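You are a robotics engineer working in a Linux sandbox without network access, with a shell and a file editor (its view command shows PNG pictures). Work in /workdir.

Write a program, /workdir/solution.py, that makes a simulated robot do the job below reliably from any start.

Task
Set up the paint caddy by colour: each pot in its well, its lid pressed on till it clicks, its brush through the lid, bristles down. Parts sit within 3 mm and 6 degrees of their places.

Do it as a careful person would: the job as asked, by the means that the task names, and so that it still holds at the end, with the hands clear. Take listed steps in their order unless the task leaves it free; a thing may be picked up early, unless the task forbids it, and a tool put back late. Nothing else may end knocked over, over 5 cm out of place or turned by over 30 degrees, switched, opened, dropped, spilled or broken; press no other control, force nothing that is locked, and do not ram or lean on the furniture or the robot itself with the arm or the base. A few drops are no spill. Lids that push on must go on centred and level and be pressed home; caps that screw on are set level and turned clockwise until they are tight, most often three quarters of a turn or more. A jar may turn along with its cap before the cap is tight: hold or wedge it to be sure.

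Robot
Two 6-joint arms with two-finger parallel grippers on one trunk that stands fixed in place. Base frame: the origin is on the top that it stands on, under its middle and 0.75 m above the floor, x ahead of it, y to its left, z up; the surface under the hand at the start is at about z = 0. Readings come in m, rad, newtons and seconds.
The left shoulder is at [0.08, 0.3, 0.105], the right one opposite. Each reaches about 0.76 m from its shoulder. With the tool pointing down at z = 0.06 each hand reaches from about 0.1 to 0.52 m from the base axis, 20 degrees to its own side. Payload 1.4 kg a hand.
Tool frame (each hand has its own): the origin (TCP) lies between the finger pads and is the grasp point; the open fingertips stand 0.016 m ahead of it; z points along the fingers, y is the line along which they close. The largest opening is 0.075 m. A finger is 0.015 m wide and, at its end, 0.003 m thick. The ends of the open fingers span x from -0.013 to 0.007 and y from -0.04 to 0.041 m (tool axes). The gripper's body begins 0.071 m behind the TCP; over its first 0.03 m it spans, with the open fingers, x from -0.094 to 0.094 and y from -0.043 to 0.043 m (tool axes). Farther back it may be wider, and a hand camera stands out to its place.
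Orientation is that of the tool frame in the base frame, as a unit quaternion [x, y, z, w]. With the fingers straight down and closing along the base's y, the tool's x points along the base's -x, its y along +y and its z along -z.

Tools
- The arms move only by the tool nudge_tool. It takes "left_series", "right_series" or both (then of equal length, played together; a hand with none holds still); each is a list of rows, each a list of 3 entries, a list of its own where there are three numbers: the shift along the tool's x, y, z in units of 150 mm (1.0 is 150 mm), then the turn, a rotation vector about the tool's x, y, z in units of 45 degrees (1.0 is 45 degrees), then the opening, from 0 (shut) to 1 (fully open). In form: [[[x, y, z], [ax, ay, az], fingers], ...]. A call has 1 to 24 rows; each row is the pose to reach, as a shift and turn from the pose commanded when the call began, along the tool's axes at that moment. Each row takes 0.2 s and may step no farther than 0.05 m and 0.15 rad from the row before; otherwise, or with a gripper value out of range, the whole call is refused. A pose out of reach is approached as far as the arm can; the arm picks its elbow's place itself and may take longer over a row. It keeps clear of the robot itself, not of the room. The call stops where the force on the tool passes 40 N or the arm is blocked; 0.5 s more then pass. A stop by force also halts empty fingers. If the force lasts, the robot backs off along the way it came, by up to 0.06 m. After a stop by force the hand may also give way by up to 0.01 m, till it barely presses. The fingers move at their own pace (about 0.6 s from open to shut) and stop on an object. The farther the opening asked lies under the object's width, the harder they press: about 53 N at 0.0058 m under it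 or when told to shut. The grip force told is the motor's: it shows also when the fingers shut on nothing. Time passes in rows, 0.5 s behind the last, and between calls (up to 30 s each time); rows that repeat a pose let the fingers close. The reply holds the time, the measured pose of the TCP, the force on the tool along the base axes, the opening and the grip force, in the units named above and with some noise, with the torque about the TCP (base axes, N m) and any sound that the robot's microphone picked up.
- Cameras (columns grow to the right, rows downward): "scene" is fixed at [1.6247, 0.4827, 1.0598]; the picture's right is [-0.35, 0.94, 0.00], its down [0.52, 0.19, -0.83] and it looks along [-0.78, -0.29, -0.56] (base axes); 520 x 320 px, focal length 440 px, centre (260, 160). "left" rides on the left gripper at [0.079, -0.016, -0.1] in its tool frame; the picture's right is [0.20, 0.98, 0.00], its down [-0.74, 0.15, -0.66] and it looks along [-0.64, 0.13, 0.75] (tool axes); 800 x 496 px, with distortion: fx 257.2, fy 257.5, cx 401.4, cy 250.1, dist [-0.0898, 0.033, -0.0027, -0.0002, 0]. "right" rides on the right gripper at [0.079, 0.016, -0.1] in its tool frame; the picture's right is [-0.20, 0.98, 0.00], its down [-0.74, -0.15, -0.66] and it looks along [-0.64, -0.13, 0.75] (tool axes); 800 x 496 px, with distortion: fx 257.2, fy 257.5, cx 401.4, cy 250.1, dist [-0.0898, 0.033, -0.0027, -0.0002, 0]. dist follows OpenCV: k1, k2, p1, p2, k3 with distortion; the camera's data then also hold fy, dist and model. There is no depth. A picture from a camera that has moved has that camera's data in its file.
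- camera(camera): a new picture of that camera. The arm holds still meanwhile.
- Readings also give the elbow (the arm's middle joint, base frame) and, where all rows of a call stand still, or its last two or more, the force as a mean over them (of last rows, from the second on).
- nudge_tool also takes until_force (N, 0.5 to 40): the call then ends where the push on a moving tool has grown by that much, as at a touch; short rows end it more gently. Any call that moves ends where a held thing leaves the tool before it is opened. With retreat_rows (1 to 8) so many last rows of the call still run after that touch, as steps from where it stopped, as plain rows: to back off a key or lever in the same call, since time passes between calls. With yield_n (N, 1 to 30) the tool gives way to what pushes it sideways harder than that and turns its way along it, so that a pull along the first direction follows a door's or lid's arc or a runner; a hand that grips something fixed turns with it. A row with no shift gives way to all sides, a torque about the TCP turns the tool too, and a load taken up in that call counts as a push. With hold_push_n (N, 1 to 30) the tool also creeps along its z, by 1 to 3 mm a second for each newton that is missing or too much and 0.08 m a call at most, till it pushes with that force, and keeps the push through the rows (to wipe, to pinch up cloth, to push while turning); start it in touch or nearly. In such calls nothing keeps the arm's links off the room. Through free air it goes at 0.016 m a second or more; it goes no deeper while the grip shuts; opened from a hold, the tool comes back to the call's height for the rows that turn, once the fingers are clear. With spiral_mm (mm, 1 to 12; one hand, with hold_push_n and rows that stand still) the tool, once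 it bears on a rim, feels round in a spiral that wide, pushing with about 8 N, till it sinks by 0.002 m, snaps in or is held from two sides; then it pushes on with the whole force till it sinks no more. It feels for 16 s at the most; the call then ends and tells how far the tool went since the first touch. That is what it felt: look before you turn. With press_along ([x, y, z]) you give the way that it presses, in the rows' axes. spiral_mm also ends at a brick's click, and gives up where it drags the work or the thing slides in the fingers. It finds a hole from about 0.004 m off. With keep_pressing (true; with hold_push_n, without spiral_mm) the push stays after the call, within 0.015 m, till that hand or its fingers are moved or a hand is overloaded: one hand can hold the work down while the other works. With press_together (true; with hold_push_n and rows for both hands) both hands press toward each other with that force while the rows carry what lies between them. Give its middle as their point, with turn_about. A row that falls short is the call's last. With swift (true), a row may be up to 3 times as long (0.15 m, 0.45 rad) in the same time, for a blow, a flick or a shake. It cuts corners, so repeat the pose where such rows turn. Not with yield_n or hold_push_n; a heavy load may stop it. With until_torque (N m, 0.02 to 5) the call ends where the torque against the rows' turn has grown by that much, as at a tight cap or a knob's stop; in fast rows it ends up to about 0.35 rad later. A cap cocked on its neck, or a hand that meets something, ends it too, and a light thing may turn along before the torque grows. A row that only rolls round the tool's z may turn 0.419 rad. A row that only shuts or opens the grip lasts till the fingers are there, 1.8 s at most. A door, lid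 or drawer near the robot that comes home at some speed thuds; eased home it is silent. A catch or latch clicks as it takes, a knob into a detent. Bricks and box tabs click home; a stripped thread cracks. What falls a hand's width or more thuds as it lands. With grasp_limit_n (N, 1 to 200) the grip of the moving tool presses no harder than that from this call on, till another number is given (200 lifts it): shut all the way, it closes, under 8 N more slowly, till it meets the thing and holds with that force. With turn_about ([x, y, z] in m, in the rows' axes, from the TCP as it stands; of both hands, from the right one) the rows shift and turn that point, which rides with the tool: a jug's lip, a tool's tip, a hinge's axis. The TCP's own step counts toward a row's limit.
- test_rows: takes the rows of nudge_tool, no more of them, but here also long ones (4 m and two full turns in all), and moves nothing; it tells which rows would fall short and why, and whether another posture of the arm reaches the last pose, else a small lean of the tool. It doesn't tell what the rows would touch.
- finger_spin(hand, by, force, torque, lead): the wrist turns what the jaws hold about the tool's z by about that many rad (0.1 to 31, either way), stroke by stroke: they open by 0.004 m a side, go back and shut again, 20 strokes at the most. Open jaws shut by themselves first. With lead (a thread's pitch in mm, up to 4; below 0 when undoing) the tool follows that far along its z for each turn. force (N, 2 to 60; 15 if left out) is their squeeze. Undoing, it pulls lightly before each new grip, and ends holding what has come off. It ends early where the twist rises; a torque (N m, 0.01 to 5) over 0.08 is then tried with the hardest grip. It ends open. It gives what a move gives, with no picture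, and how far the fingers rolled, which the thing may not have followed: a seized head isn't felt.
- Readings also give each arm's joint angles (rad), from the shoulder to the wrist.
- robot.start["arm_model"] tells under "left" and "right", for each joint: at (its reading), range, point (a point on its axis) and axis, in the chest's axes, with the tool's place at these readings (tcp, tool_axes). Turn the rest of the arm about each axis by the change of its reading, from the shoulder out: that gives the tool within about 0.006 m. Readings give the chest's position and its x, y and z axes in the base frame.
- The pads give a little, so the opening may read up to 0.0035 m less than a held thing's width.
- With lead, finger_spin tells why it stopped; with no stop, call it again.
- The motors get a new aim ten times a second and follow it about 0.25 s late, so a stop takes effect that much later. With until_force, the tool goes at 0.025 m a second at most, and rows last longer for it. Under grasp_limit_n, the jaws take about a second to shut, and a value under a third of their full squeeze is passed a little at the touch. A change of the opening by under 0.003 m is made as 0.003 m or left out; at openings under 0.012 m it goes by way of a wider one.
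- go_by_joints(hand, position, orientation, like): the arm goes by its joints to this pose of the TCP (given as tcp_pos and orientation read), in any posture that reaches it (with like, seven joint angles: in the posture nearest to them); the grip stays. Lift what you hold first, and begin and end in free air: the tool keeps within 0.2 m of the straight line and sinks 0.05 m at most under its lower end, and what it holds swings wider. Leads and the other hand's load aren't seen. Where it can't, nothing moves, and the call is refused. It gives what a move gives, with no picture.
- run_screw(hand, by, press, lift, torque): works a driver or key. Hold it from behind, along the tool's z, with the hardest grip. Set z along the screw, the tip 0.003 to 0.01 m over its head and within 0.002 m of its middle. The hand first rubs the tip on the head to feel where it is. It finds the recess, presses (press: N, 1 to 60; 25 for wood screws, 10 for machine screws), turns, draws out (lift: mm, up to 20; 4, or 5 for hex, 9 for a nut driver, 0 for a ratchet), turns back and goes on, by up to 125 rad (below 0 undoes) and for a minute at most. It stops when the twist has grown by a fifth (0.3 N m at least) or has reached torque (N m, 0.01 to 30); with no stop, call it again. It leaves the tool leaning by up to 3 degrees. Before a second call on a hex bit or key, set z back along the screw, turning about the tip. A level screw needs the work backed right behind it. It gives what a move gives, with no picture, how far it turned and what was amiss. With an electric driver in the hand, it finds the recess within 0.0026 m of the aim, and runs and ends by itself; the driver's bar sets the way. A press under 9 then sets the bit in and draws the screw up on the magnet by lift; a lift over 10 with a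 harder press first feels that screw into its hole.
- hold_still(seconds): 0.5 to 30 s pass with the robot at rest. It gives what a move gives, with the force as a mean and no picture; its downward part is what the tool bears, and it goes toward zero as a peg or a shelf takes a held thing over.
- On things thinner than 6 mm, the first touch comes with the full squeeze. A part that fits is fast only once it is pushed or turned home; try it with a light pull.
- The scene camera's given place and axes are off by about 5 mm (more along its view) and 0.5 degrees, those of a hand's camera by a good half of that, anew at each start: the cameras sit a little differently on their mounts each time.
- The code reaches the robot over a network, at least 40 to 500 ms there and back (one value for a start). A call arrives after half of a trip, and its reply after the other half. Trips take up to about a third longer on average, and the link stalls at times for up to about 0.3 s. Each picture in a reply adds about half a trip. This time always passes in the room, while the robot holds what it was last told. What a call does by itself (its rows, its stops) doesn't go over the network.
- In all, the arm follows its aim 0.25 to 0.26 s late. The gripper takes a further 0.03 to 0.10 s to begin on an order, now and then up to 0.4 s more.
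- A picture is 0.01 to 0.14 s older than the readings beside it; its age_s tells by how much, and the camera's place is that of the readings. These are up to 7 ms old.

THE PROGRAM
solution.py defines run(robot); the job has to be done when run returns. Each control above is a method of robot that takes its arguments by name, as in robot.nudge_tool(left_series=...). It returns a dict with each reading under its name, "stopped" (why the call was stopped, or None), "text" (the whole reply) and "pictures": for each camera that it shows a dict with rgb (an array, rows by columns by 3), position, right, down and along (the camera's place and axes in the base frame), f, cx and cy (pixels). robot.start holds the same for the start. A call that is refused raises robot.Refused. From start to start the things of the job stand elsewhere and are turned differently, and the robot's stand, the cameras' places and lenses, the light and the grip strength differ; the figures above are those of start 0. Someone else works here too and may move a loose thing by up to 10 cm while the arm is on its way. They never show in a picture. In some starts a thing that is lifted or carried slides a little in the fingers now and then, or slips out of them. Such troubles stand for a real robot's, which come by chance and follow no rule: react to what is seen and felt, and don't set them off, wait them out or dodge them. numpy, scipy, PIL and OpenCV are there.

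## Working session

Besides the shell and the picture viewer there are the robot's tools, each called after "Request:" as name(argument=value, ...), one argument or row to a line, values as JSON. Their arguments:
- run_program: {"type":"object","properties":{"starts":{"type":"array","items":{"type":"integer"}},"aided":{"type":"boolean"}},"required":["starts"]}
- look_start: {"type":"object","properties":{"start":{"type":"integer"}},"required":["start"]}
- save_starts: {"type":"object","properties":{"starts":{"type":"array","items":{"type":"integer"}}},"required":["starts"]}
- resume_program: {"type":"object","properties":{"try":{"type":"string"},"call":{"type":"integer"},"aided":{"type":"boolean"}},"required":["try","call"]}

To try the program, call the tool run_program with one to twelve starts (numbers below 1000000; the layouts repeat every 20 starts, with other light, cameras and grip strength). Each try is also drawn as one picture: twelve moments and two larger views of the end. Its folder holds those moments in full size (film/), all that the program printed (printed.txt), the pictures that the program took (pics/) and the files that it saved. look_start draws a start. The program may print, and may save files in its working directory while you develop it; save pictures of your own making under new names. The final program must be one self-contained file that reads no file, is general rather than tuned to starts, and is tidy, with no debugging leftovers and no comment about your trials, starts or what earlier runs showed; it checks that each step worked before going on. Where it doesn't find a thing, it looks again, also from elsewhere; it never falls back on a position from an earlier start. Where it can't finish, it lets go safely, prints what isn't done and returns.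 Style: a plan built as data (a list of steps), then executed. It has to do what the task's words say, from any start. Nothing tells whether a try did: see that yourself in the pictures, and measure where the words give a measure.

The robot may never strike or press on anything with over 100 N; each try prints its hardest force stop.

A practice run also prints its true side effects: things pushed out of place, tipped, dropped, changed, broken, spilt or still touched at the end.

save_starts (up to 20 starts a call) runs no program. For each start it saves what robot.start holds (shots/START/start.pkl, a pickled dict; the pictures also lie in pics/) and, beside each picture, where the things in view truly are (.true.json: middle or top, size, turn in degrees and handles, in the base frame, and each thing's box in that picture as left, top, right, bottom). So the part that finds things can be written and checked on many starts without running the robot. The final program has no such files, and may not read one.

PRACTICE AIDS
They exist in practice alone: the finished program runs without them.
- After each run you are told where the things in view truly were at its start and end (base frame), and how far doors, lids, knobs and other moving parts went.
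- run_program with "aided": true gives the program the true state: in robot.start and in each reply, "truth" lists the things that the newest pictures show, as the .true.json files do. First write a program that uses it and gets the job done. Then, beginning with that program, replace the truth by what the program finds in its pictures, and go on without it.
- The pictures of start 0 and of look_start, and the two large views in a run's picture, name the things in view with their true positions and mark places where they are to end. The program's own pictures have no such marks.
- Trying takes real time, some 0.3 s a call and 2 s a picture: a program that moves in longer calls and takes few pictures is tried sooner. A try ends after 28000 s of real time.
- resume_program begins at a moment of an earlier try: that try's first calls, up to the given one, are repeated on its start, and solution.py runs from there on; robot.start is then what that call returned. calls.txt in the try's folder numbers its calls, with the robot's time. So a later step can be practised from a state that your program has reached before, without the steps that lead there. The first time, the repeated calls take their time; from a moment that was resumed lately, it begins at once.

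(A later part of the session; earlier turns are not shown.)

View /workdir/runs/014_start30/film.png

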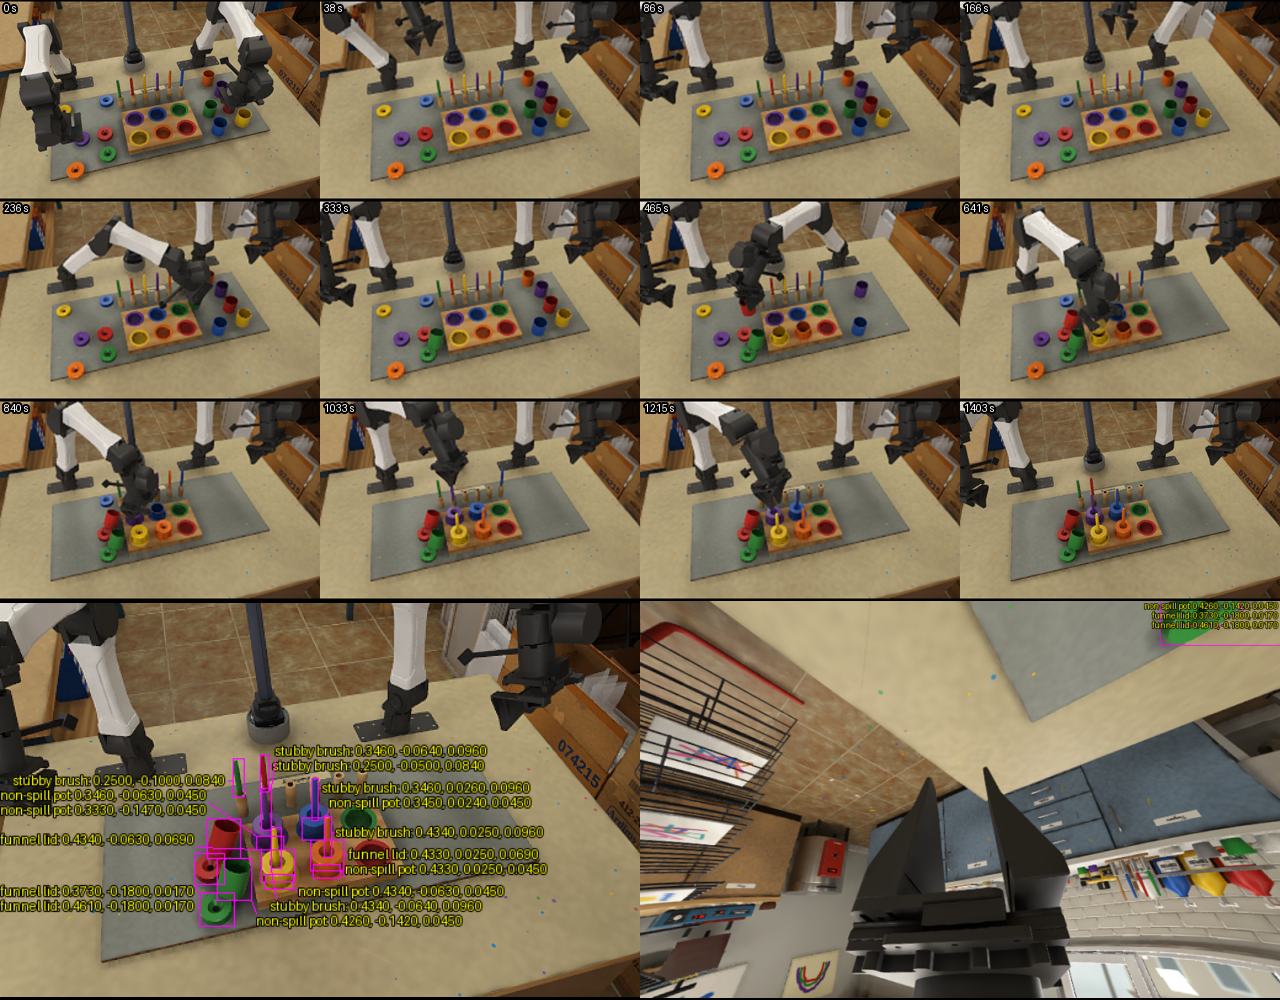

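```bash
cd /workdir; grep -vE "sink|turn|\] go |CHECKPOINT|gap " runs/014_start30/printed.txt | cut -c1-200 | head -110
```

```text
[12 p4 26s] mount [  78.   -16.3 -103.2]
[12 p4 26s] spot ['red', 'purple', 'blue', 'green', 'yellow', 'orange'] [387.3 -58.9  32. ] ax[2.  0.6] <245 s0.72 c0.88>
[12 p4 26s] sight left <247 s0.73 c0.88> off [ 0.4  0.2 -0.1  0.  -0.  -0. ]
[21 p8 50s] mount [ 77.5  17.7 -96.8]
[31 p13 73s] spot ['red', 'purple', 'blue', 'green', 'yellow', 'orange'] [388.3 -34.2  50.1] ax[-2.1 -4.9] <231 s0.73 c0.83>
[31 p13 73s] sight right <235 s0.75 c0.82> off [ 1.2 -1.6  0.5  0.4  0.1 -0.4]
[33 p14 78s] sight right <215 s0.65 c0.86> off [-27.4   6.7   2.7   0.7 -16.5 -10.9]
[35 p15 82s] sight right <217 s0.69 c0.82> off [-3.8 -0.7  1.6  1.7 -3.3  0.8]
[39 p16 94s] sight left <226 s0.77 c0.76> off [-13.4   1.5   4.6   5.3   0.   10.3]
[41 p17 98s] sight left <236 s0.75 c0.82> off [ 4.1  7.9  2.8 -0.1  2.4 -4. ]
[41 p17 98s] sight left <0 s0.00 c0.00> off [0. 0. 0. 0. 0. 0.]
[41 p17 98s] sight left <162 s0.95 c0.45> off [11.   6.3  1.1  2.5 -1.1 -7.4]
[41 p17 98s] sight left <196 s0.65 c0.78> off [-8.4 -0.6  3.6  1.3  0.5  2.5]
[41 p17 98s] sight right <161 s0.56 c0.74> off [17.7  1.2  0.2 -2.2  8.5  1.8]
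[41 p17 98s] sight right <183 s0.60 c0.79> off [ -5.6 -10.3  -2.5   5.9  -4.    0.3]
[41 p17 98s] sight right <0 s0.00 c0.00> off [0. 0. 0. 0. 0. 0.]
[41 p17 98s] sight right <40 s0.38 c0.27> off [ -9.5   6.3 -28.9  -2.9 -11.8 -14. ]
[41 p17 98s] sight right <254 s0.77 c0.86> off [ 1.7 -0.7  0.4  0.7  0.6 -2.2]
[41 p17 98s] sight right <239 s0.71 c0.88> off [-12.1 -15.8   0.3   3.4  -3.5  -1.2]
[41 p17 98s] sight right <242 s0.76 c0.83> off [ 1.  -1.3 -0.4 -0.2  1.7 -0.3]
[41 p17 98s] sight right <231 s0.89 c0.68> off [-6.4 -0.5  1.8  1.3 -3.  -3.1]
[41 p17 98s] sight right <216 s0.66 c0.86> off [-10.    3.3   1.3   0.1  -3.9  -4.3]
[41 p17 98s] sight right <217 s0.69 c0.82> off [-3.9  1.2  1.4  1.1 -2.2  0.4]
[41 p17 98s] caddy [378.7 -68.   37. ] ax[0. 0.] ['red', 'purple', 'blue', 'green', 'yellow', 'orange'] [array([ 30. , -17.8,  -7.4,  15.2,  10.9, -33.6,  60.1, -36.6,   0. ,  -3.7,   0.8,   1.4,   2.
[41 p17 98s] search red pot [372. 312.   9.] [0.  1.  0.  0.7 0.  0.  0.  0.  0.9 0.  0.  0.  0.  0.  0.  0.  0. ] -> [371.9 311.    8.2] ax[ 0. -0.] <90 s1.00 c1.00>
[41 p17 98s] search orange pot [208. 288.   9.] [0. 0. 0. 1. 0. 0. 0. 0. 0. 0. 0. 0. 0. 0. 0. 0. 0.] -> [207.6 288.6   8.3] ax[-0.  0.] <85 s0.94 c1.00>
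[41 p17 98s] search yellow pot [440. 324.   9.] [0.  0.3 0.  0.  0.  0.  0.  0.  0.  0.  0.  0.  0.  0.  0.  0.  0. ] -> [447.7 327.8   7.6] ax[-0. -0.] <62 s0.94 c0.73>
[41 p17 98s] search green pot [368. 228.   9.] [0.  0.8 0.  1.  0.  0.  0.  0.  1.  0.  0.  0.  0.8 0.  0.  0.  0. ] -> [369.3 228.2   8.9] ax[-0.  0.] <79 s0.88 c1.00>
[41 p17 98s] search blue pot [460. 224.   9.] [0.  0.9 0.  0.  0.  0.  0.  0.  0.9 0.  0.  0.  0.  0.  0.  0.  0. ] -> [457.8 223.2   8.2] ax[-0. -0.] <73 s0.96 c0.84>
[41 p17 98s] search purple pot [284. 316.   9.] [0.  0.  0.  0.7 0.  0.  0.  0.  0.  0.  0.  0.  0.  0.  0.  0.  0. ] -> [284.1 314.4   9. ] ax[ 0. -0.] <68 s1.00 c0.76>
[41 p17 98s] search red lid [444.  88.   9.] [ 0.   0.6  0.8  0.   0.   0.   0.   0.  -0.4  0.   0.   0.   0.   0.   0.   0.   0. ] -> [445.8  89.3   9.4] ax[ 0. -0.] <34 s0.74 c0.66>
[41 p17 98s] search red lid [448. 124.   9.] [ 0.  -0.4 -0.5  0.   0.   0.   0.   0.   0.5  0.   0.6  0.   0.8  0.   0.   0.   0. ] -> [450.5 123.6   9.6] ax[0. 0.] <40 s0.74 c0.77>
[41 p17 98s] search orange lid [ 472. -304.    9.] [0.  0.  0.  0.  0.  0.  0.4 0.8 0.  0.  0.  0.  0.  0.5 0.  0.  0. ] -> [ 473.1 -302.9    8.6] ax[0. 0.] <60 s1.00 c0.86>
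[41 p17 98s] search yellow lid [ 208. -328.    9.] [0.  0.  0.  0.  0.  0.8 0.  0.  0.  0.  0.  0.  0.  0.  0.5 0.5 0. ] -> [ 210.3 -327.8    9.4] ax[-0. -0.] <68 s0.97 c1.00>
[41 p17 98s] search green lid [348. 132.   9.] [ 0.   0.   0.   0.   0.   0.   0.   0.  -0.1  0.   0.8  0.   0.3  0.   0.   0.   0. ] -> [349.1 131.    9.9] ax[-0.  0.] <37 s0.74 c0.71>
[41 p17 98s] search green lid [360. 116.   9.] [ 0.  -0.4 -0.4  0.   0.   0.   0.   0.   0.3  0.  -0.2  0.   0.6  0.   0.   0.4  0. ] -> [355.5 120.2  11.3] ax[-0. -0.] <36 s0.75 c0.69>
[41 p17 98s] search blue lid [ 200. -156.    9.] [ 0.   0.   0.   0.5  0.8  0.9  0.   0.   0.   0.4  0.   0.   0.  -0.1  0.   0.4  0. ] -> [ 200.2 -157.8    9.1] ax[-0.  0.] <70 s1.00 c1.00>
[41 p17 98s] search purple lid [ 360. -272.    9.] [ 0.   0.   0.   0.   0.   1.   0.1 -0.1  0.7  0.   0.   0.   0.9  0.6  1.   1.   0. ] -> [ 359.4 -271.9    9.2] ax[0. 0.] <70 s1.00 c1.00>
[41 p17 98s] search red brush [240. -52.   9.] [0.  0.  0.6 0.  0.  0.1 0.  0.  0.  0.5 1.  0.  1.  0.7 0.7 1.  0.7] -> [239.1 -52.8   9.1] ax[ 0.1 -0. ] <71 s0.67 c0.98>
[41 p17 98s] search orange brush [244. 100.   9.] [0.  0.  0.7 0.9 0.  0.  0.  0.  0.  0.  1.  0.  1.  0.  0.  0.  0. ] -> [243.4  99.5   9.1] ax[0. 0.] <97 s0.92 c0.98>
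[41 p17 98s] search yellow brush [240.  -4.   9.] [ 0.   0.   1.   0.2 -0.1  0.   0.   0.   0.   0.   0.9  0.   1.   0.   0.7  0.7  0.2] -> [240.3  -2.5   9.1] ax[0.1 0. ] <78 s0.72 c1.00>
[41 p17 98s] search green brush [ 240. -104.    9.] [0.  0.  0.  0.6 0.  0.  0.  0.  0.  0.5 0.  0.  1.  0.5 1.  0.8 0.6] -> [ 238.  -102.6    9.1] ax[ 0.1 -0.1] <104 s0.96 c1.00>
[41 p17 98s] search blue brush [244. 148.   9.] [0.  0.  0.7 0.4 0.  0.  0.  0.  0.  0.  0.7 0.  0.8 0.  0.  0.  0. ] -> [244.8 150.6   9. ] ax[-0.  0.] <77 s0.91 c0.79>
[41 p17 98s] search purple brush [244.  48.   9.] [ 0.   0.   0.1  0.9 -0.2  0.   0.   0.   0.   0.   0.3  0.6  1.   0.   0.   0.8  0. ] -> [242.   48.2   9.1] ax[0.  0.1] <91 s0.84 c1.00>
[41 p17 98s] find red lid
[45 p18 117s] sight right <154 s0.57 c0.71> off [ 3.6 -8.8  0.2  3.6  2.6 -0.1]
[45 p18 117s] find red lid
[47 p19 122s] sight right <53 s0.66 c0.21> off [-4.2  8.5  2.   1.7 -1.9 -6.1]
[47 p19 122s] find red lid
[49 p20 128s] sight right <119 s1.00 c0.31> off [10.   1.5  4.6 -2.8  4.1  0.5]
[49 p20 128s] search red lid [428. 128.   9.] [0.6] -> [430.  127.1   9.9] ax[-0. -0.] <33 s0.73 c0.64>
[49 p20 128s] search red lid [448. 120.   9.] [0.4] -> [442.7 119.8   9.7] ax[-0. -0.] <32 s0.71 c0.64>
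[49 p20 128s] find red lid
[52 p21 137s] sight right <0 s0.00 c0.00> off [0. 0. 0. 0. 0. 0.]
[52 p21 137s] MOVED purple lid [ 361.5 -268.6   17.1] -> [ 353.2 -276.4    8.2] ax[0. 0.]
[52 p21 137s] find red lid
[56 p22 148s] sight left <235 s0.75 c0.82> off [-10.    5.8   0.2   0.5  -1.4   3.6]
[56 p22 148s] find red lid
[60 p23 158s] sight right <0 s0.00 c0.08> off [0. 0. 0. 0. 0. 0.]
[60 p23 158s] MOVED purple lid [ 356.2 -270.5   16.9] -> [ 349.3 -278.6    7.7] ax[0. 0.]
[60 p23 158s] find red lid
[63 p24 166s] sight left <156 s0.74 c0.55> off [-15.6  13.1  -2.7   1.9  -0.5   2.7]
[63 p24 166s] MOVED purple lid [ 349.3 -278.6   15.9] -> [ 358.7 -272.1    8.2] ax[1.8 0.5]
[63 p24 166s] find red lid
[65 p25 173s] sight left <0 s0.00 c0.00> off [0. 0. 0. 0. 0. 0.]
[65 p25 173s] choose green pot [369.3 228.2   8.9] ax[-0.  0.] left cost 13.9 tilt 40.0 yaw 7.0  [ 420.6 -157.    17. ]
[67 p26 179s] sight left <34 s1.00 c0.09> off [ 2.1  9.6 -0.9  1.4 -2.2 -1.9]
[67 p26 179s] search red lid [464.  96.   9.] [0.8] -> [429.4 104.8  26.2] ax[ 8.9 -3.8] <52 s0.91 c0.81>
[67 p26 179s] pick green pot [371.1 224.2   7.6] ax[-0. -0.] change [ 0.2  0.2  0.   1.8 -4.  -1.3] hand off [ -2.1 -13.9  15.1  -2.4   8.1  63. ]
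green pot: it can't be put there as it is held
[76 p26 192s] TROUBLE None
[79 p27 198s] sight left <101 s0.74 c0.35> off [13.6  6.5  8.6  1.3  5.4  0.6]
[79 p27 198s] load green pot <51 s1.00 c0.57> swell 0.03 slip [-3.3  2.1  2.7 -1.6  0.1  0.5]
[79 p27 198s] hover green pot [-0.5  0.9 91.5] ax[ 0.4 -0.3] TRUE mid [319. 185. 129.] tilt 1 mine-true [-4.3 -4.3 -0.5]
[81 p28 200s] sight left <64 s0.77 c0.22> off [ 8.1 12.2  1.6  0.6  2.6 -0.8]
[81 p28 200s] near green pot [-0.2  2.5 35.4] ax[ 0.2 -0.3] TRUE mid [320. 186.  73.] tilt 1 mine-true [-4.3 -4.  -0.3]
[87 p28 207s] left -0.3 green pot 
[90 p29 210s] sight left <205 s0.67 c0.80> off [ 7.9  9.2 -4.7 -1.9 -0.4 -0.9]
[90 p29 210s] placed green pot True home False TRUE mid [319. 185.  37.] tilt 0 mine-true [-6.5 -4.6 -0.3]
[91 p29 212s] choose green pot [312.5 180.4   8.7] ax[0. 0.] right cost 16.8 tilt 40.0 yaw 105.0  [ 420.6 -157.    17. ]
[95 p30 227s] sight right <0 s0.00 c0.00> off [0. 0. 0. 0. 0. 0.]
[95 p30 227s] search green lid [328. 136.   9.] [0.4] -> [328.7 137.6   9.3] ax[-0. -0.] <2 s0.29 c0.10>
[95 p30 227s] search green lid [348. 132.   9.] [0.3] -> [338.1 112.4  34.2] ax[8.5 9.3] <28 s0.97 c0.41>
[95 p30 227s] pick green pot [309.6 186.3  11.1] ax[ 0. -0.] change [ 0.4 -0.2 -0.  -3.   5.9  2.4] hand off [ -3.    3.  -15.5   5.7  -8.7  55.5]
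green pot: it can't be put there as it is held
[103 p30 238s] TROUBLE None
[107 p31 247s] sight right <87 s0.51 c0.44> off [-11.5  -0.   -4.8   3.1  -2.7  -3.5]
[107 p31 247s] load green pot <61 s0.92 c0.73> swell 0.07 slip [  5.5 -13.5  -4.4   0.4  -0.7  -2.7]
[107 p31 247s] hover green pot [-2.5  1.6 96.8] ax[-0.   0.7] TRUE mid [ 313. -307.  133.] tilt 0 mine-true [-15.6  -6.    0.8]
[109 p32 249s] sight right <36 s0.27 c0.34> off [ 17.  -24.3 -25.4   8.3   4.3  -5.1]
[109 p32 249s] near green pot [-2.6 -0.3 34.2] ax[0.3 0.4] TRUE mid [ 313. -310.   71.] tilt 0 mine-true [-15.5  -5.1   0.2]
[115 p32 256s] left 1.0 green pot 
[118 p33 259s] sight right <46 s0.33 c0.36> off [  8.3  -5.7 -21.5   7.6   3.4  -5.1]
[118 p33 259s] placed green pot True home False TRUE mid [ 316. -309.   37.] tilt 0 mine-true [-15.3  -6.7  -0.1]
[119 p33 261s] choose green pot [ 300.7 -315.7    8.9] ax[0. 0.] right cost 7.0 tilt 15.0 yaw 0.0  [ 420.6 -157.    17. ]
[121 p34 264s] sight right <125 s0.56 c0.59> off [-8.7  3.   2.6 -1.9  0.  -5.5]
[121 p34 264s] pick green pot [ 297.2 -314.8    6.9] ax[0. 0.] change [ 0.  -0.1  0.  -3.4  0.9 -2. ] hand off [ -6.1 -10.5 -12.    3.2  -1.   56. ]
[131 p35 278s] sight right <197 s0.80 c0.64> off [-4.5  3.9  4.7 -2.4 -0.6 -2.1]
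[131 p35 278s] load green pot <46 s0.92 c0.56> swell -0.09 slip [ 3.9 11.1 -1.1 -0.6 -0.8  0. ]
[131 p35 278s] hover green pot [ 2.6 -0.8 91. ] ax[ 0. -0.] TRUE mid [ 436. -152.  137.] tilt 0 mine-true [-12.7  -5.8  -1. ]
[133 p36 281s] sight right <200 s0.80 c0.65> off [-2.1  0.7  3.4 -1.1 -0.1 -0.6]
[133 p36 281s] near green pot [-1.3 -2.3 38.6] ax[1.3 0.5] TRUE mid [ 433. -153.   85.] tilt 1 mine-true [-13.8  -5.9  -1.8]
[141 p36 289s] left 6.8 green pot 
[144 p37 292s] sight right <203 s0.86 c0.61> off [-2.4  2.8  2.2  0.  -1.1 -0.3]
[144 p37 292s] check green pot [0.1 0.2 0.1] ax[0. 0.] <2 s0.07 c0.55>
[144 p37 292s] GONE green pot <2 s0.07 c0.55>
[144 p37 292s] placed green pot False home False 
[144 p37 292s] find green pot
[146 p38 296s] sight right <185 s0.77 c0.62> off [ 1.1  5.4  0.2  0.3 -0.4  1. ]
[146 p38 296s] check green pot [-0.1  0.3 -0.1] ax[-0. -0.] <3 s0.09 c0.71>
```

```bash
cd /workdir; for d in runs/01[0234]_start*; do echo -n "$(basename $d): "; grep '\] spot' $d/printed.txt | sed -E 's/.*\[([0-9]+) (p[0-9]+) .*spot \[.([a-z]+).,.*<(.*)>/\2 \3 \4;/' | tr '\n' ' '; echo; done
```

```text
010_start1: p3 purple 330 s0.87 c0.98; p6 purple 377 s1.00 c0.98; 
010_start11: p3 purple 336 s0.91 c0.96; p6 purple 378 s1.00 c0.98; 
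010_start18: p8 red 323 s0.93 c0.91; p11 red 384 s1.00 c1.00; 
010_start6: p3 red 340 s0.90 c0.98; p6 red 384 s1.00 c1.00; 
012_start13: p4 purple 288 s0.80 c0.93; p4 purple 356 s0.95 c0.97; p9 purple 339 s1.00 c0.88; 
012_start18: p4 red 359 s1.00 c0.93; p4 red 384 s1.00 c1.00; p8 red 355 s1.00 c0.92; p8 red 307 s0.92 c0.87; 
012_start5: p4 red 333 s0.90 c0.96; p4 red 366 s0.97 c0.98; p8 red 278 s0.93 c0.78; p8 red 277 s0.91 c0.79; 
012_start9: p4 purple 348 s0.99 c0.92; p4 purple 289 s0.91 c0.83; p8 purple 249 s0.89 c0.73; 
013_start28: p4 purple 352 s0.98 c0.93; p4 purple 270 s0.87 c0.81; p9 purple 342 s1.00 c0.89; 
013_start30: p4 red 237 s0.70 c0.89; p4 red 340 s0.92 c0.96; p4 red 246 s0.88 c0.73; p9 red 376 s0.99 c0.98; 
013_start32: p8 red 359 s0.98 c0.96; p11 red 371 s1.00 c0.97; 
013_start34: p4 purple 351 s0.99 c0.92; p4 purple 283 s0.86 c0.86; p8 purple 238 s0.84 c0.74; p8 purple 244 s0.84 c0.75; 
013_start35: p4 red 352 s0.99 c0.93; p4 red 284 s0.87 c0.85; p9 red 339 s1.00 c0.88; 
013_start36: p4 purple 356 s0.99 c0.94; p4 purple 285 s0.87 c0.85; p8 purple 245 s0.81 c0.79; 
013_start37: p4 purple 351 s0.99 c0.92; p9 purple 384 s1.00 c1.00; 
013_start39: p4 purple 358 s0.99 c0.94; p4 purple 276 s0.89 c0.81; p9 purple 353 s0.99 c0.92; 
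014_start22: p4 red 336 s0.92 c0.95; p9 red 360 s0.99 c0.94; 
014_start24: p9 purple 301 s0.94 c0.83; p13 purple 345 s0.99 c0.91; 
014_start27: p4 purple 264 s0.79 c0.88; p4 purple 356 s0.99 c0.93; p4 purple 288 s0.89 c0.85; p9 purple 384 s1.00 c1.00; 
014_start30: p4 red 245 s0.72 c0.88; p13 red 231 s0.73 c0.83; 
014_start35: p4 purple 355 s0.99 c0.93; p4 purple 281 s0.86 c0.85; p9 purple 342 s1.00 c0.89; 
014_start41: p4 purple 286 s0.82 c0.91; p4 purple 346 s0.99 c0.91; p4 purple 277 s0.87 c0.83; p9 purple 347 s0.99 c0.91; 
014_start46: p8 red 274 s0.99 c0.72; p11 red 378 s1.00 c0.98; 
014_start58: p4 red 384 s1.00 c1.00; p8 red 360 s1.00 c0.94; 
```

```bash
cd /workdir && wc -l src/*.py dev/shim.py && cat src/c2_table.py
```

```text
  286 src/a_base.py
  191 src/b_vision.py
  249 src/c2_table.py
  302 src/c_arm.py
  450 src/d_job.py
   81 dev/shim.py
 1559 total

# ---------------------------------------------------------------- the table

class Table:
    """What is known of the caddy and the parts, and how pictures add to it."""

    def __init__(self):
        self.caddy, self.layout, self.sleeves = None, None, {}
        self.parts = {(kind, colour): Thing(kind, colour) for kind in KINDS for colour in COLOURS}

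    def rings(self, caddy, layout=None):
        return [Thing("ring", colour, caddy @ pose(well)) for colour, well in zip(layout or self.layout, WELLS)]

    def landmarks(self):
        return self.rings(self.caddy) + [t for t in self.parts.values() if t.kind == "lid" and self.home(t)]

    def seat(self, thing):
        """Where the foot of a part belongs: between the middles of its well and of the part beneath."""
        middles = [carry(self.caddy, WELLS)[self.layout.index(thing.colour)]]
        middles += [t.middle for t in self.beneath(thing)[-1:] if self.home(t)]
        return np.r_[np.mean(middles, axis=0)[:2], SEAT[thing.kind]]

    def home(self, thing):
        if not thing.sure or (thing.kind == "lid" and not thing.clicked):
            return False
        ends = np.outer([0, thing.height], UP)
        tolerance = 0.0032 if thing.kind == "brush" and thing.placings < 3 else 0.005
        return distance(carry(thing.frame, ends), self.seat(thing) + ends).max() < tolerance and lean(thing.frame) < 3.5

    def beneath(self, thing):
        """The parts that have to be home before this one."""
        return [self.parts[kind, thing.colour] for kind in KINDS[:KINDS.index(thing.kind)]]

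    def solids(self, thing=None, sleeves=True):
        """All that may be in the way of handling or seeing a part."""
        if self.caddy is None:
            return Solids([POLE])
        others = [t for t in self.parts.values() if t.frame is not None and t is not thing]
        alike = [t for t in others + self.rings(self.caddy) if thing and t.colour == thing.colour]
        others = [t for t in others if t not in alike] + list(self.sleeves.values()) * sleeves
        fixed = [POLE, (raised(self.caddy, -CADDY_HALF[2]), CADDY_HALF, False)]
        return Solids(fixed + [t.solid() for t in others], [t.solid() for t in alike])

    def spot_caddy(self, view):
        """The caddy's pose as the picture has it, found from nothing but the rings' colours."""
        for discs in view.ring_grids()[:6]:
            layout, centres = [COLOURS[d[0]] for d in discs], np.array([d[1] for d in discs])
            if self.layout not in (None, layout):
                continue
            across = centres[3:].mean(0) - centres[:3].mean(0)
            frame = pose(centres.mean(0), turn(UP * np.arctan2(across[1], across[0])))

            def misses(step):
                wells = carry(moved(frame, step), WELLS)
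                return np.r_[np.ravel(view.pixels(wells) - view.pixels(centres)), 3 * step / LOOSE]

            frame = moved(frame, least_squares(misses, np.zeros(6), x_scale=LOOSE).x)
            fit = view.align(self.rings(frame, layout), frame, LOOSE, Solids([POLE]))
            dbg("spot", layout, desc(fit.motion @ frame), fit)
            if fit.good(0.7, 0.6) and lean(fit.motion @ frame) < 10:
                self.layout = layout
                return fit.motion @ frame
        return None

    def sight(self, arm, joints, view, guess):
        """Note where the picture has the caddy, as evidence of the arm's errors."""
        marks = self.landmarks() if guess is self.caddy else self.rings(guess)
        fit = view.align(marks, guess, LOOSE / 5, self.solids() if guess is self.caddy else Solids([POLE]))
        dbg("sight", arm.name, fit, "off", mm(step_to(fit.motion @ guess, guess)))
        if not fit.good(0.7, 0.0):
            return False
        noise = fit.doubt + np.diag(SLACK ** 2)
        arm.sightings.append((joints, view.eye, fit.motion @ guess, np.linalg.cholesky(np.linalg.inv(noise)).T))
        return True

    def calibrate(self, arms):
        """Fit the errors of the arms and the caddy's place to all sightings."""
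        def caddy(values):
            return pose((*values[:2], CADDY_TOP), turn(UP * values[2]))

        def misses(values):
            return np.concatenate([arm.misses(errors, caddy(values))
                                   for arm, errors in zip(arms, np.split(values[3:], len(arms)))])

        start = np.r_[self.caddy[:2, 3], np.arctan2(self.caddy[1, 0], self.caddy[0, 0])]
        values = least_squares(misses, np.concatenate([start] + [arm.errors for arm in arms]), x_scale=0.01).x
        self.caddy = caddy(values)
        for arm, errors in zip(arms, np.split(values[3:], len(arms))):
            arm.errors = errors

    def anchor(self, arm, view):
        """Correct the arm's idea of its own pose by the rings and lids in view."""
        view.anchored = self.sight(arm, arm.joints, view, self.caddy)
        if view.anchored:
            arm.errors = least_squares(arm.misses, arm.errors, args=(self.caddy,), x_scale=0.01, loss="soft_l1").x
            view.eye = arm.here @ arm.mount
            arm.offset = inverse(view.align(self.landmarks(), arm.here, SLACK, self.solids(), (3, 3)).motion)
            view.eye = arm.here @ arm.mount

    def showing(self, kind, frame):
        """The shape that a part shows where it is, and the height below which it can't be seen."""
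        if kind == "lid" or lean(frame) > 30:
            return kind, -1.0
        if self.on_caddy(frame[:3, 3]):
            return kind, MOUTH[kind] + 0.004
        return "stub" if kind == "brush" else kind, -1.0

    def on_caddy(self, points, margin=0.0):
        local = (points - self.caddy[:3, 3]) @ self.caddy[:3, :3]
        return (np.abs(local[..., :2]) < np.add(CADDY_HALF[:2], margin)).all(-1)

    def match(self, view, thing, frame, spread, windows=(10, 5, 3, 3)):
        """The part's pose in the picture, from a guess at it, and the fit."""
        pivot = pose(frame[:3, 3] + frame[:3, 2] * min(thing.height / 2, WAIST))
        shape, above = self.showing(thing.kind, frame)
        fit = view.align([Thing(shape, thing.colour, frame)], pivot, spread, self.solids(thing), windows, above)
        return fit.motion @ frame, fit

    def votes(self, view, thing, frames):
        shape, above = self.showing(thing.kind, frames[0])
        return view.votes(shape, thing.colour, frames, above)

    def locate(self, view, thing, guess):
        """Like match, but a part is taken to be in its place or upright on the mat unless it plainly isn't."""
        seat = self.seat(thing)
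        if thing.kind == "brush" and lean(guess) < 30:
            if not self.on_caddy(guess[:3, 3]):
                return self.match(view, thing, pose((*guess[:2, 3], MAT)), SLEEVED, (16, 10, 5, 3, 3))
            leaning = pose(seat + UP * WAIST) @ pose(rotation=turn(LEANS)) @ pose(-UP * WAIST)
            frames = [pose(seat), *leaning[self.votes(view, thing, leaning).argsort()[-3:]]]
            matches = [self.match(view, thing, frame, SEATED["brush"], (6, 4, 3, 3)) for frame in frames]
            return max(matches, key=lambda match: match[1].matched)
        if thing.clicked or distance(guess[:3, 3], seat) < 0.01:
            return self.match(view, thing, pose(seat), SEATED[thing.kind], (6, 4, 3, 3))
        frame, fit = self.match(view, thing, guess, FREE)
        foot = Thing(thing.kind, frame=frame if fit.good() else guess).middle * (1, 1, 0) + MAT * UP
        upright, check = self.match(view, thing, pose(foot), STANDING, (8, 4, 3))
        if fit.good(0.8) and (fit.matched > 1.12 * check.matched or not check.good()):
            return frame, fit
        return upright, check

    def search(self, views, thing, around, reach):
        """The pose of a part that stands on the mat within reach of a place, or None."""
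        feet = spots(0.004, MAT).reshape(-1, 3)
        feet = feet[(distance(feet[:, :2], around[:2]) < reach) & ~self.on_caddy(feet, thing.radius - 0.006)]
        probes = [(0, 0, 0.11)] if thing.kind == "brush" else [(x, 0, thing.height / 2) for x in (-0.012, 0.012)]
        own, others = COLOURS.index(thing.colour), self.solids(thing, sleeves=False)
        likely = np.array([distance(feet, view.eye[:3, 3]) < SIGHT for view in views])
        for view, hits in zip(views, likely):
            labels, glare = view.label_at(view.pixels(feet[hits, None] + probes))
            hits[hits] = (labels == own).any(1) & ((labels == own) | glare).all(1)
            hits[hits] = ~others.hide(view.eye[:3, 3], feet[hits] + np.mean(probes, axis=0))
        some = likely.any(0)
        some[some] = others.distance(feet[some] + UP * thing.height / 2) > thing.radius / 2
        if not some.any():
            return None
        frames, likely = pose(feet[some]), likely[:, some]
        votes = np.zeros(likely.shape)
        for view, hits, row in zip(views, likely, votes):
            if hits.any():
                row[hits] = self.votes(view, thing, frames[hits])
        score = votes.sum(0)
        for _ in range(3):
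            best = score.argmax()
            foot = frames[best, :3, 3]
            if score[best] < 0.3:
                break
            worth = [votes[k, best] / distance(view.eye[:3, 3], foot) for k, view in enumerate(views)]
            frame, fit = self.locate(views[np.argmax(worth)], thing, frames[best])
            dbg("search", thing, mm(foot), votes[:, best], "->", desc(frame), fit)
            if fit.good(0.75 if score[best] < 1.5 else 0.6, 0.6):
                return frame
            score[distance(frames[:, :3, 3], foot) < 0.02] = -np.inf
        return None

    def recheck(self, view, thing, guess):
        """Whether the picture shows the part about where it is guessed to be; one that is plainly gone is forgotten."""
        if self.on_caddy(guess[:3, 3]) and not view.anchored:
            return False
        frame, fit = self.locate(view, thing, guess)
        if self.on_caddy(guess[:3, 3]): dbg("check", thing, desc(pose(-self.seat(thing)) @ frame), fit)  # dbg
        if fit.good(0.6, 0.4):
            self.record(thing, frame)
            return True
        if fit.coverage > 0.5 and fit.support < 0.4 and not thing.clicked:
            if thing.frame is not None: dbg("GONE", thing, fit)  # dbg
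            thing.forget()
        return False

    def verify(self, view, thing):
        """Whether a part is still home, as far as the picture can tell."""
        if view.anchored and self.home(thing):
            frame, fit = self.locate(view, thing, thing.frame)
            dbg("verify", thing, desc(pose(-self.seat(thing)) @ frame), fit)
            if fit.coverage > 0.5 and fit.support < 0.35:
                thing.forget()
            elif fit.good() and lean(frame) > 3.5:
                self.record(thing, frame)
        return self.home(thing)

    def track(self, view, around):
        """Check the loose parts near a place against the picture and seek the lost ones; gives those that it shows."""
        loose = [t for t in self.parts.values() if not self.home(t)]
        loose = [t for t in loose if t.kind != "brush" or not t.sure or distance(t.middle, around) < 0.02]
        seen = []
        for thing in loose:
            guess = thing.frame
            if guess is None and thing.last_seen is not None and self.on_caddy(thing.last_seen):
                guess = pose(self.seat(thing))
            if guess is not None and distance(guess[:2, 3], around[:2]) < NEAR and self.recheck(view, thing, guess):
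                seen.append(thing)
        for thing in loose:
            if thing not in seen and not thing.clicked:
                frame = self.search([view], thing, around, NEAR if thing.sure else np.inf)
                if frame is not None:
                    self.record(thing, frame)
                    seen.append(thing)
        return seen

    def record(self, thing, frame, sure=True):
        if thing.last_seen is not None and sure and distance(Thing(thing.kind, frame=frame).middle, thing.last_seen) > 0.008: dbg("MOVED", thing, mm(thing.last_seen), "->", desc(frame))  # dbg
        thing.frame = standing(frame[:3, 3], frame[:3, 2])
        thing.last_seen, thing.sure = thing.middle, sure
        if sure and thing.kind == "brush" and lean(frame) < 6 and not self.on_caddy(thing.middle):
            self.sleeves[thing.colour] = Thing("sleeve", frame=pose((*thing.middle[:2], MAT)))

    def measure_load(self, arm, view):
        """Measure how the held part sits in the fingers; gives whether that worked."""
        def match(frame):
            fit = view.align([Thing(thing.kind, thing.colour, frame)], pose(pinch[:3, 3], frame[:3, :3]),
                             spread, self.solids(thing), windows)
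            dbg("load", thing, fit, "swell %.2f" % getattr(view, "swell", 0), "slip", mm(step_to(inverse(pinch) @ fit.motion @ frame @ inverse(arm.in_hand) @ pose(PINCH), np.eye(4))))
            return fit.motion @ frame, fit

        thing, pinch = arm.held, arm.here @ pose(PINCH)
        spread = STEADY if thing.kind == "brush" and not arm.jolted else PINCHED
        windows = (20, 10, 5, 3, 3) if thing.kind == "brush" else (10, 5, 3, 3)
        frame, fit = match(arm.here @ arm.in_hand)
        if not fit.good(0.75, 0.25):
            slips = np.array([(0, a, 0, x, 0, z) for a in np.arange(-0.9, 0.91, 0.06)
                              for x in np.arange(-12, 13, 3) / 1000 for z in np.arange(-12, 25, 3) / 1000])
            frames = pinch @ moved(np.eye(4), slips) @ pose(-PINCH) @ arm.in_hand
            slid, check = match(frames[view.votes(thing.kind, thing.colour, frames).argmax()])
            if check.good(0.6, 0.25) and check.matched > 1.3 * fit.matched:
                frame, fit = slid, check
        if not fit.good(0.5, 0.25):
            return False
        thing.frame, arm.in_hand = frame, inverse(arm.here) @ frame
        return True
```

```bash
cd /workdir && cat src/a_base.py
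```

```text
"""Set up a paint caddy by colour: each pot in its well, its lid pressed on, its brush through the lid.

The hand cameras guide everything. The caddy's six rings serve as a target that calibrates the
arms, the parts are measured by fitting their outlines, and each part is measured again in the
fingers before it goes in. Lengths are in metres, poses are 4 x 4 matrices in the base frame.
"""
import itertools
from contextlib import suppress

import cv2
import numpy as np
from scipy.linalg import block_diag
from scipy.optimize import least_squares
from scipy.sparse.csgraph import dijkstra
from scipy.spatial.transform import Rotation

KINDS = ("pot", "lid", "brush")
COLOURS = ("red", "orange", "yellow", "green", "blue", "purple")
PLAIN, BLIND = 6, 7  # pixel labels besides the colours

# The kit. Profiles are (radius, height) from the foot up.
MAT = 0.009
CADDY_TOP = 0.037
CADDY_HALF = (0.088, 0.133, 0.0185)
WELL_PITCH = 0.088
WELLS = WELL_PITCH * np.array([(i - 0.5, j - 1, 0) for i in range(2) for j in range(3)])
SLEEVE_TOP = 0.069
WAIST = 0.047  # where the lid's hole is on a brush that is home
PROFILES = {
    "ring": [(0.0358, 0.0)],
    "pot": [(0.024, 0.0), (0.025, 0.001), (0.025, 0.0548), (0.0238, 0.056)],
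    "lid": [(0.0283, 0.0), (0.0283, 0.0153), (0.0273, 0.0163)],
    "brush": [(0.0049, 0.0432), (0.0055, 0.11), (0.0051, 0.141), (0.0034, 0.1493)],  # its coloured handle
    "stub": [(0.0051, 0.0565), (0.0055, 0.11), (0.0051, 0.141), (0.0034, 0.1493)],  # what shows of it in a sleeve
    "sleeve": [(0.0105, 0.0), (0.0105, SLEEVE_TOP - MAT)],
}
SEAT = {"pot": 0.017, "lid": 0.0607, "brush": 0.021}  # height of a part's foot when it is home
MOUTH = {"pot": CADDY_TOP, "lid": 0.073, "brush": 0.077}  # height of what it goes into
HOVER = {"pot": 0.105, "lid": 0.118, "brush": 0.118}  # height of its foot on the way there
GRIP_HEIGHT = {"pot": 0.037, "lid": 0.0115, "brush": 0.122}
GRIP_OPENING = {"pot": 0.070, "lid": 0.075, "brush": 0.034}
BEST_TILT = {"pot": 15, "lid": 15, "brush": 28}
STRIDE = {"pot": 0.006, "lid": 0.004, "brush": 0.008}  # of the steps by which it is lowered into its place
PAUSE = {"pot": 0.0, "lid": 0.0, "brush": 0.022}  # so far above its place it is aimed once more
JAMMED = {"pot": 0.009, "lid": 0.0065, "brush": 0.012}  # stopped so far above its place, it rests on an edge
ASIDE = np.array([(0, 0, 0), (0, 0, 0), (18, 0, 0), (-9, 16, 0), (-9, -16, 0), (-22, 0, 0), (11, 19, 0),
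                  (11, -19, 0)]) / 10000  # where to try then
PRESS = (15, 20, 25, 29, 32, 35)  # newtons on a lid, till it clicks
LIFT = 0.075
TOUCH = 4.5  # newtons that tell a touch from the friction of the joints
SIGHT = 0.45  # how far a hand camera sees well
NEAR = 0.13  # parts so near the work are checked in each picture
WORK_AREA = ((0.06, 0.62), (-0.66, 0.66))

# The hand, in the tool frame.
FULL_OPENING = 0.075
PINCH = np.array([0.0, 0.0, 0.010])
FINGER_EDGES = np.array([[(7, 1.6, 15.5), (7, 6.2, -10.3)], [(7, 6.2, -10.3), (7, 22.4, -47)],
                         [(-4.5, 0, 16), (-31.8, 0, -18)]]) / 1000
FINGER_HULLS = [np.array(hull) / 1000 for hull in (
    [(7, 0, 16), (7, 2, 16), (-5, 0, 17), (7, 6.5, -10), (7, 0, -10), (-27, 0, -11)],
    [(7, 0, -10), (7, 6.5, -10), (-27, 0, -11), (7, 24, -51), (7, 24, -68), (7, 0, -68), (-50, 0, -45)])]
FINGER_BALLS = np.array([
    (2, 2, 12, 4.5), (-2, 2, 5, 7), (-6, 2, -5, 10), (1, 4, -15, 6), (-16, 3, -16, 10), (-2, 7, -27, 9),
    (-24, 6, -28, 11), (-3, 11, -40, 11), (-22, 10, -40, 12), (-42, 8, -44, 11), (-4, 12, -55, 12),
    (-25, 12, -57, 13), (-48, 12, -57, 13), (-70, 12, -60, 12), (-85, 12, -63, 9)]) / 1000
BODY_BALLS = np.array([(x, y, -85, 20) for x in (-75, -45, -12) for y in (-30, 0, 30)]
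                      + [(-45, 0, z, 34) for z in (-115, -150, -185)]) / 1000

# Spreads of a turn and a shift.
LOOSE = np.repeat([0.1, 0.05], 3)
SLACK = np.repeat([0.004, 0.001], 3)
FREE = np.repeat([0.15, 0.01], 3)
STANDING = np.array([0.002, 0.002, 0.002, 0.01, 0.01, 0.0015])
SLEEVED = np.array([0.002, 0.002, 0.002, 0.01, 0.01, 0.0002])
SEATED = {"pot": np.array([0.002, 0.002, 0.002, 0.001, 0.001, 0.0005]),
          "lid": np.array([0.002, 0.002, 0.002, 0.001, 0.001, 0.0005]),
          "brush": np.array([0.06, 0.06, 0.002, 0.001, 0.001, 0.0005])}
LEANS = np.array(list(itertools.product(np.linspace(-0.36, 0.36, 19), np.linspace(-0.36, 0.36, 19), [0])))
PINCHED = np.array([0.01, 0.1, 0.01, 0.003, 0.001, 0.003])
STEADY = np.array([0.01, 0.005, 0.01, 0.0012, 0.001, 0.0025])  # a held brush that hasn't met anything
SWELL = 0.3  # pixels by which an outline may seem too wide or too narrow

UP = np.array([0.0, 0.0, 1.0])


class Trouble(Exception):
    """A step did not go as meant."""


# ---------------------------------------------------------------- geometry

def unit(v):
    return v / np.maximum(np.linalg.norm(v, axis=-1, keepdims=True), 1e-12)


def dot(a, b):
    return (a * b).sum(-1)


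def turn(vector):
    vector = np.asarray(vector, float)
    return Rotation.from_rotvec(vector.reshape(-1, 3)).as_matrix().reshape(vector.shape + (3,))


def pose(position=(0, 0, 0), rotation=np.eye(3)):
    position = np.asarray(position, float)
    result = np.zeros(np.broadcast_shapes(position.shape[:-1], rotation.shape[:-2]) + (4, 4))
    result[..., :3, :3], result[..., :3, 3], result[..., 3, 3] = rotation, position, 1
    return result


def inverse(frame):
    back = np.swapaxes(frame[..., :3, :3], -1, -2)
    return pose(-dot(back, frame[..., None, :3, 3]), back)


def carry(frame, points):
    """Points (n, 3) given in a frame, or in many frames, in the base frame."""
    return points @ np.swapaxes(frame[..., :3, :3], -1, -2) + frame[..., None, :3, 3]


def moved(frame, step):
    """The frame turned by step[:3] about its origin and shifted by step[3:]."""
    return pose(frame[..., :3, 3] + step[..., 3:], turn(step[..., :3]) @ frame[..., :3, :3])


def step_to(goal, frame):
    """The step for which moved(frame, step) is the goal."""
    spin = goal[..., :3, :3] @ np.swapaxes(frame[..., :3, :3], -1, -2)
    vector = Rotation.from_matrix(spin.reshape(-1, 3, 3)).as_rotvec().reshape(spin.shape[:-1])
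    return np.concatenate([vector, goal[..., :3, 3] - frame[..., :3, 3]], -1)


def raised(frame, height):
    return pose(np.multiply.outer(height, UP)) @ frame


def standing(foot, axis=UP):
    """The pose of a round thing from its foot and axis."""
    axis = np.asarray(axis, float)
    about = unit(np.cross(UP, axis) + [1e-9, 0, 0])
    return pose(foot, turn(about * np.arccos(np.clip(axis[..., 2:], -1, 1))))


def pointing(yaw, tilt):
    """The tool pointing down, its fingers tilted away from its camera toward the heading yaw."""
    return turn(np.multiply.outer(yaw, UP)) @ turn(np.multiply.outer(tilt, [0, -1, 0])) @ np.diag([-1.0, 1, -1])


def backed(tool, distance):
    """The tool drawn back as straight up as it can go without moving across its fingers."""
    across = tool[..., :3, 1]
    return pose(unit(UP - across * across[..., 2:]) * np.asarray(distance)[..., None]) @ tool


def grip_on(kind, yaw, tilt):
    """The tool's pose in the frame of a part that it grips."""
    return pose(UP * GRIP_HEIGHT[kind], pointing(yaw, tilt)) @ pose(-PINCH)


def spots(cell, height):
    """A grid over the work area."""
    return np.stack(np.meshgrid(*(np.arange(*span, cell) for span in WORK_AREA), [height], indexing="ij"), -1)[:, :, 0]


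def distance(a, b):
    return np.linalg.norm(a - b, axis=-1)


def lean(frame):
    return np.degrees(np.arccos(np.clip(frame[..., 2, 2], -1, 1)))


def size(kind):
    """Radius and height."""
    return np.max(PROFILES[kind], axis=0)


POLE = (pose((0, 0, 0.5)), (0.05, 0.05, 0.5), True)  # the robot's trunk
FOOT_HALF = (0.042, 0.106, 0.067)  # the room that the robot keeps free round the foot of an arm


class Thing:
    """A round thing; its frame lies in the middle of its foot, with z along its axis."""

    def __init__(self, kind, colour=None, frame=None):
        self.kind, self.colour, self.frame = kind, colour, frame
        self.radius, self.height = size(kind)
        self.sure = False  # whether a picture has shown it at its frame
        self.clicked, self.last_seen, self.placings = False, None, 0

    def __str__(self):
        return f"{self.colour} {self.kind}"

    @property
    def middle(self):
        return self.frame[:3, 3] + self.frame[:3, 2] * self.height / 2

    def forget(self):
        self.frame, self.sure = None, False

    def solid(self):
        return pose(self.middle, self.frame[:3, :3]), (self.radius, self.radius, max(self.height / 2, 0.001)), True

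    def balls(self):
        """Balls (x, y, z, radius) that fill its outside, in its own frame."""
        small = min(self.radius, 0.006)
        angles = np.linspace(0, 2 * np.pi, 12 if self.radius > small else 1, endpoint=False)
        heights = np.linspace(small, self.height - small, int(self.height / 0.014) + 1)
        ring = self.radius - small
        return np.array([(ring * np.cos(a), ring * np.sin(a), z, small) for a in angles for z in heights])


class Solids:
    """Cylinders and boxes, each given as (frame, half sizes, whether it is round).

    Those that are alike have the colour of what is looked for, so that they hide it even from behind.
    """

    def __init__(self, solids, alike=()):
        self.alike = np.array([False] * len(solids) + [True] * len(alike))[:, None]
        solids = [*solids, *alike]
        self.into = inverse(np.array([s[0] for s in solids]))
        self.half = np.array([s[1] for s in solids], float)[:, None]
        self.round = np.array([s[2] for s in solids])[:, None]

    def distance(self, points):
        local = carry(self.into, points.reshape(-1, 3))
        over = np.abs(local) - self.half
        x = np.where(self.round, np.hypot(local[..., 0], local[..., 1]) - self.half[..., 0], over[..., 0])
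        y, z = np.where(self.round, -1.0, over[..., 1]), over[..., 2]
        outside = np.sqrt(np.maximum(x, 0) ** 2 + np.maximum(y, 0) ** 2 + np.maximum(z, 0) ** 2)
        inside = np.minimum(np.maximum(np.maximum(x, y), z), 0)
        return (outside + inside).min(0).reshape(points.shape[:-1])

    def hide(self, eye, points):
        """Which of the points a solid hides from the eye."""
        start = carry(self.into, eye[None])
        ray = carry(self.into, points) - start + 1e-12
        half = self.half + [0.002, 0.002, 0.0]
        ends = np.stack([(-half - start) / ray, (half - start) / ray])
        enter, leave = ends.min(0).max(-1), ends.max(0).min(-1)
        a, b = dot(ray[..., :2], ray[..., :2]), dot(ray[..., :2], start[..., :2])
        square = b * b - a * (dot(start[..., :2], start[..., :2]) - half[..., 0] ** 2)
        root = np.sqrt(np.maximum(square, 0))
        enter = np.where(self.round, np.maximum(enter, (-b - root) / a), enter)
        leave = np.where(self.round, np.minimum(leave, (-b + root) / a), leave)
        return ((enter < leave) & (leave > 0) & ((leave < 0.99) | self.alike)).any(0)


def outline(kind, frames, eye, count):
    """The outline of a round thing at each of the frames as seen from the eye.

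    Gives points, their outward directions across the view, and which of them are on the outline.
    """
    profile = np.array(PROFILES[kind])
    along = np.diff(profile, axis=0)
    faces = np.vstack([(0, -1), unit(np.c_[along[:, 1], -along[:, 0]]), (0, 1)])
    seen_from = carry(inverse(frames), eye[None])
    angles = np.linspace(0, 2 * np.pi, count, endpoint=False)
    radial = np.c_[np.cos(angles), np.sin(angles), np.zeros(count)]
    points, normals, valid = [], [], []
    for i, (radius, height) in enumerate(profile):
        circle = radial * radius + UP * height
        sight = seen_from - circle
        below, above = (dot(sight, radial * face[0] + UP * face[1]) > 0 for face in faces[i:i + 2])
        normal = unit(np.cross(np.cross(UP, radial), sight))
        inner = profile[:, 1].mean() * UP - circle
        points.append(np.broadcast_to(circle, sight.shape))
        normals.append(-normal * np.sign(dot(normal, inner))[..., None])
        valid.append(below != above)
    for start, run, face in zip(profile, along, faces[1:]):
        share = (np.arange(int(run[1] * count * 4)) + 0.5) / max(int(run[1] * count * 4), 1)
        cosine = (start[0] - face[1] * (seen_from[..., 2] - start[1]) / face[0]) / np.hypot(
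            seen_from[..., 0], seen_from[..., 1])
        for side in (-1, 1):
            angle = np.arctan2(seen_from[..., 1], seen_from[..., 0]) + side * np.arccos(np.clip(cosine, -1, 1))
            out = np.stack([np.cos(angle), np.sin(angle), 0 * angle], -1)
            line = out * (start[0] + share * run[0])[:, None] + UP * (start[1] + share * run[1])[:, None]
            points.append(line)
            normals.append(np.broadcast_to(out * face[0] + UP * face[1], line.shape))
            valid.append(np.broadcast_to(np.abs(cosine) < 1, line.shape[:-1]))
    points, normals, valid = (np.concatenate(part, 1) for part in (points, normals, valid))
    return carry(frames, points), normals @ np.swapaxes(frames[:, :3, :3], 1, 2), valid
```

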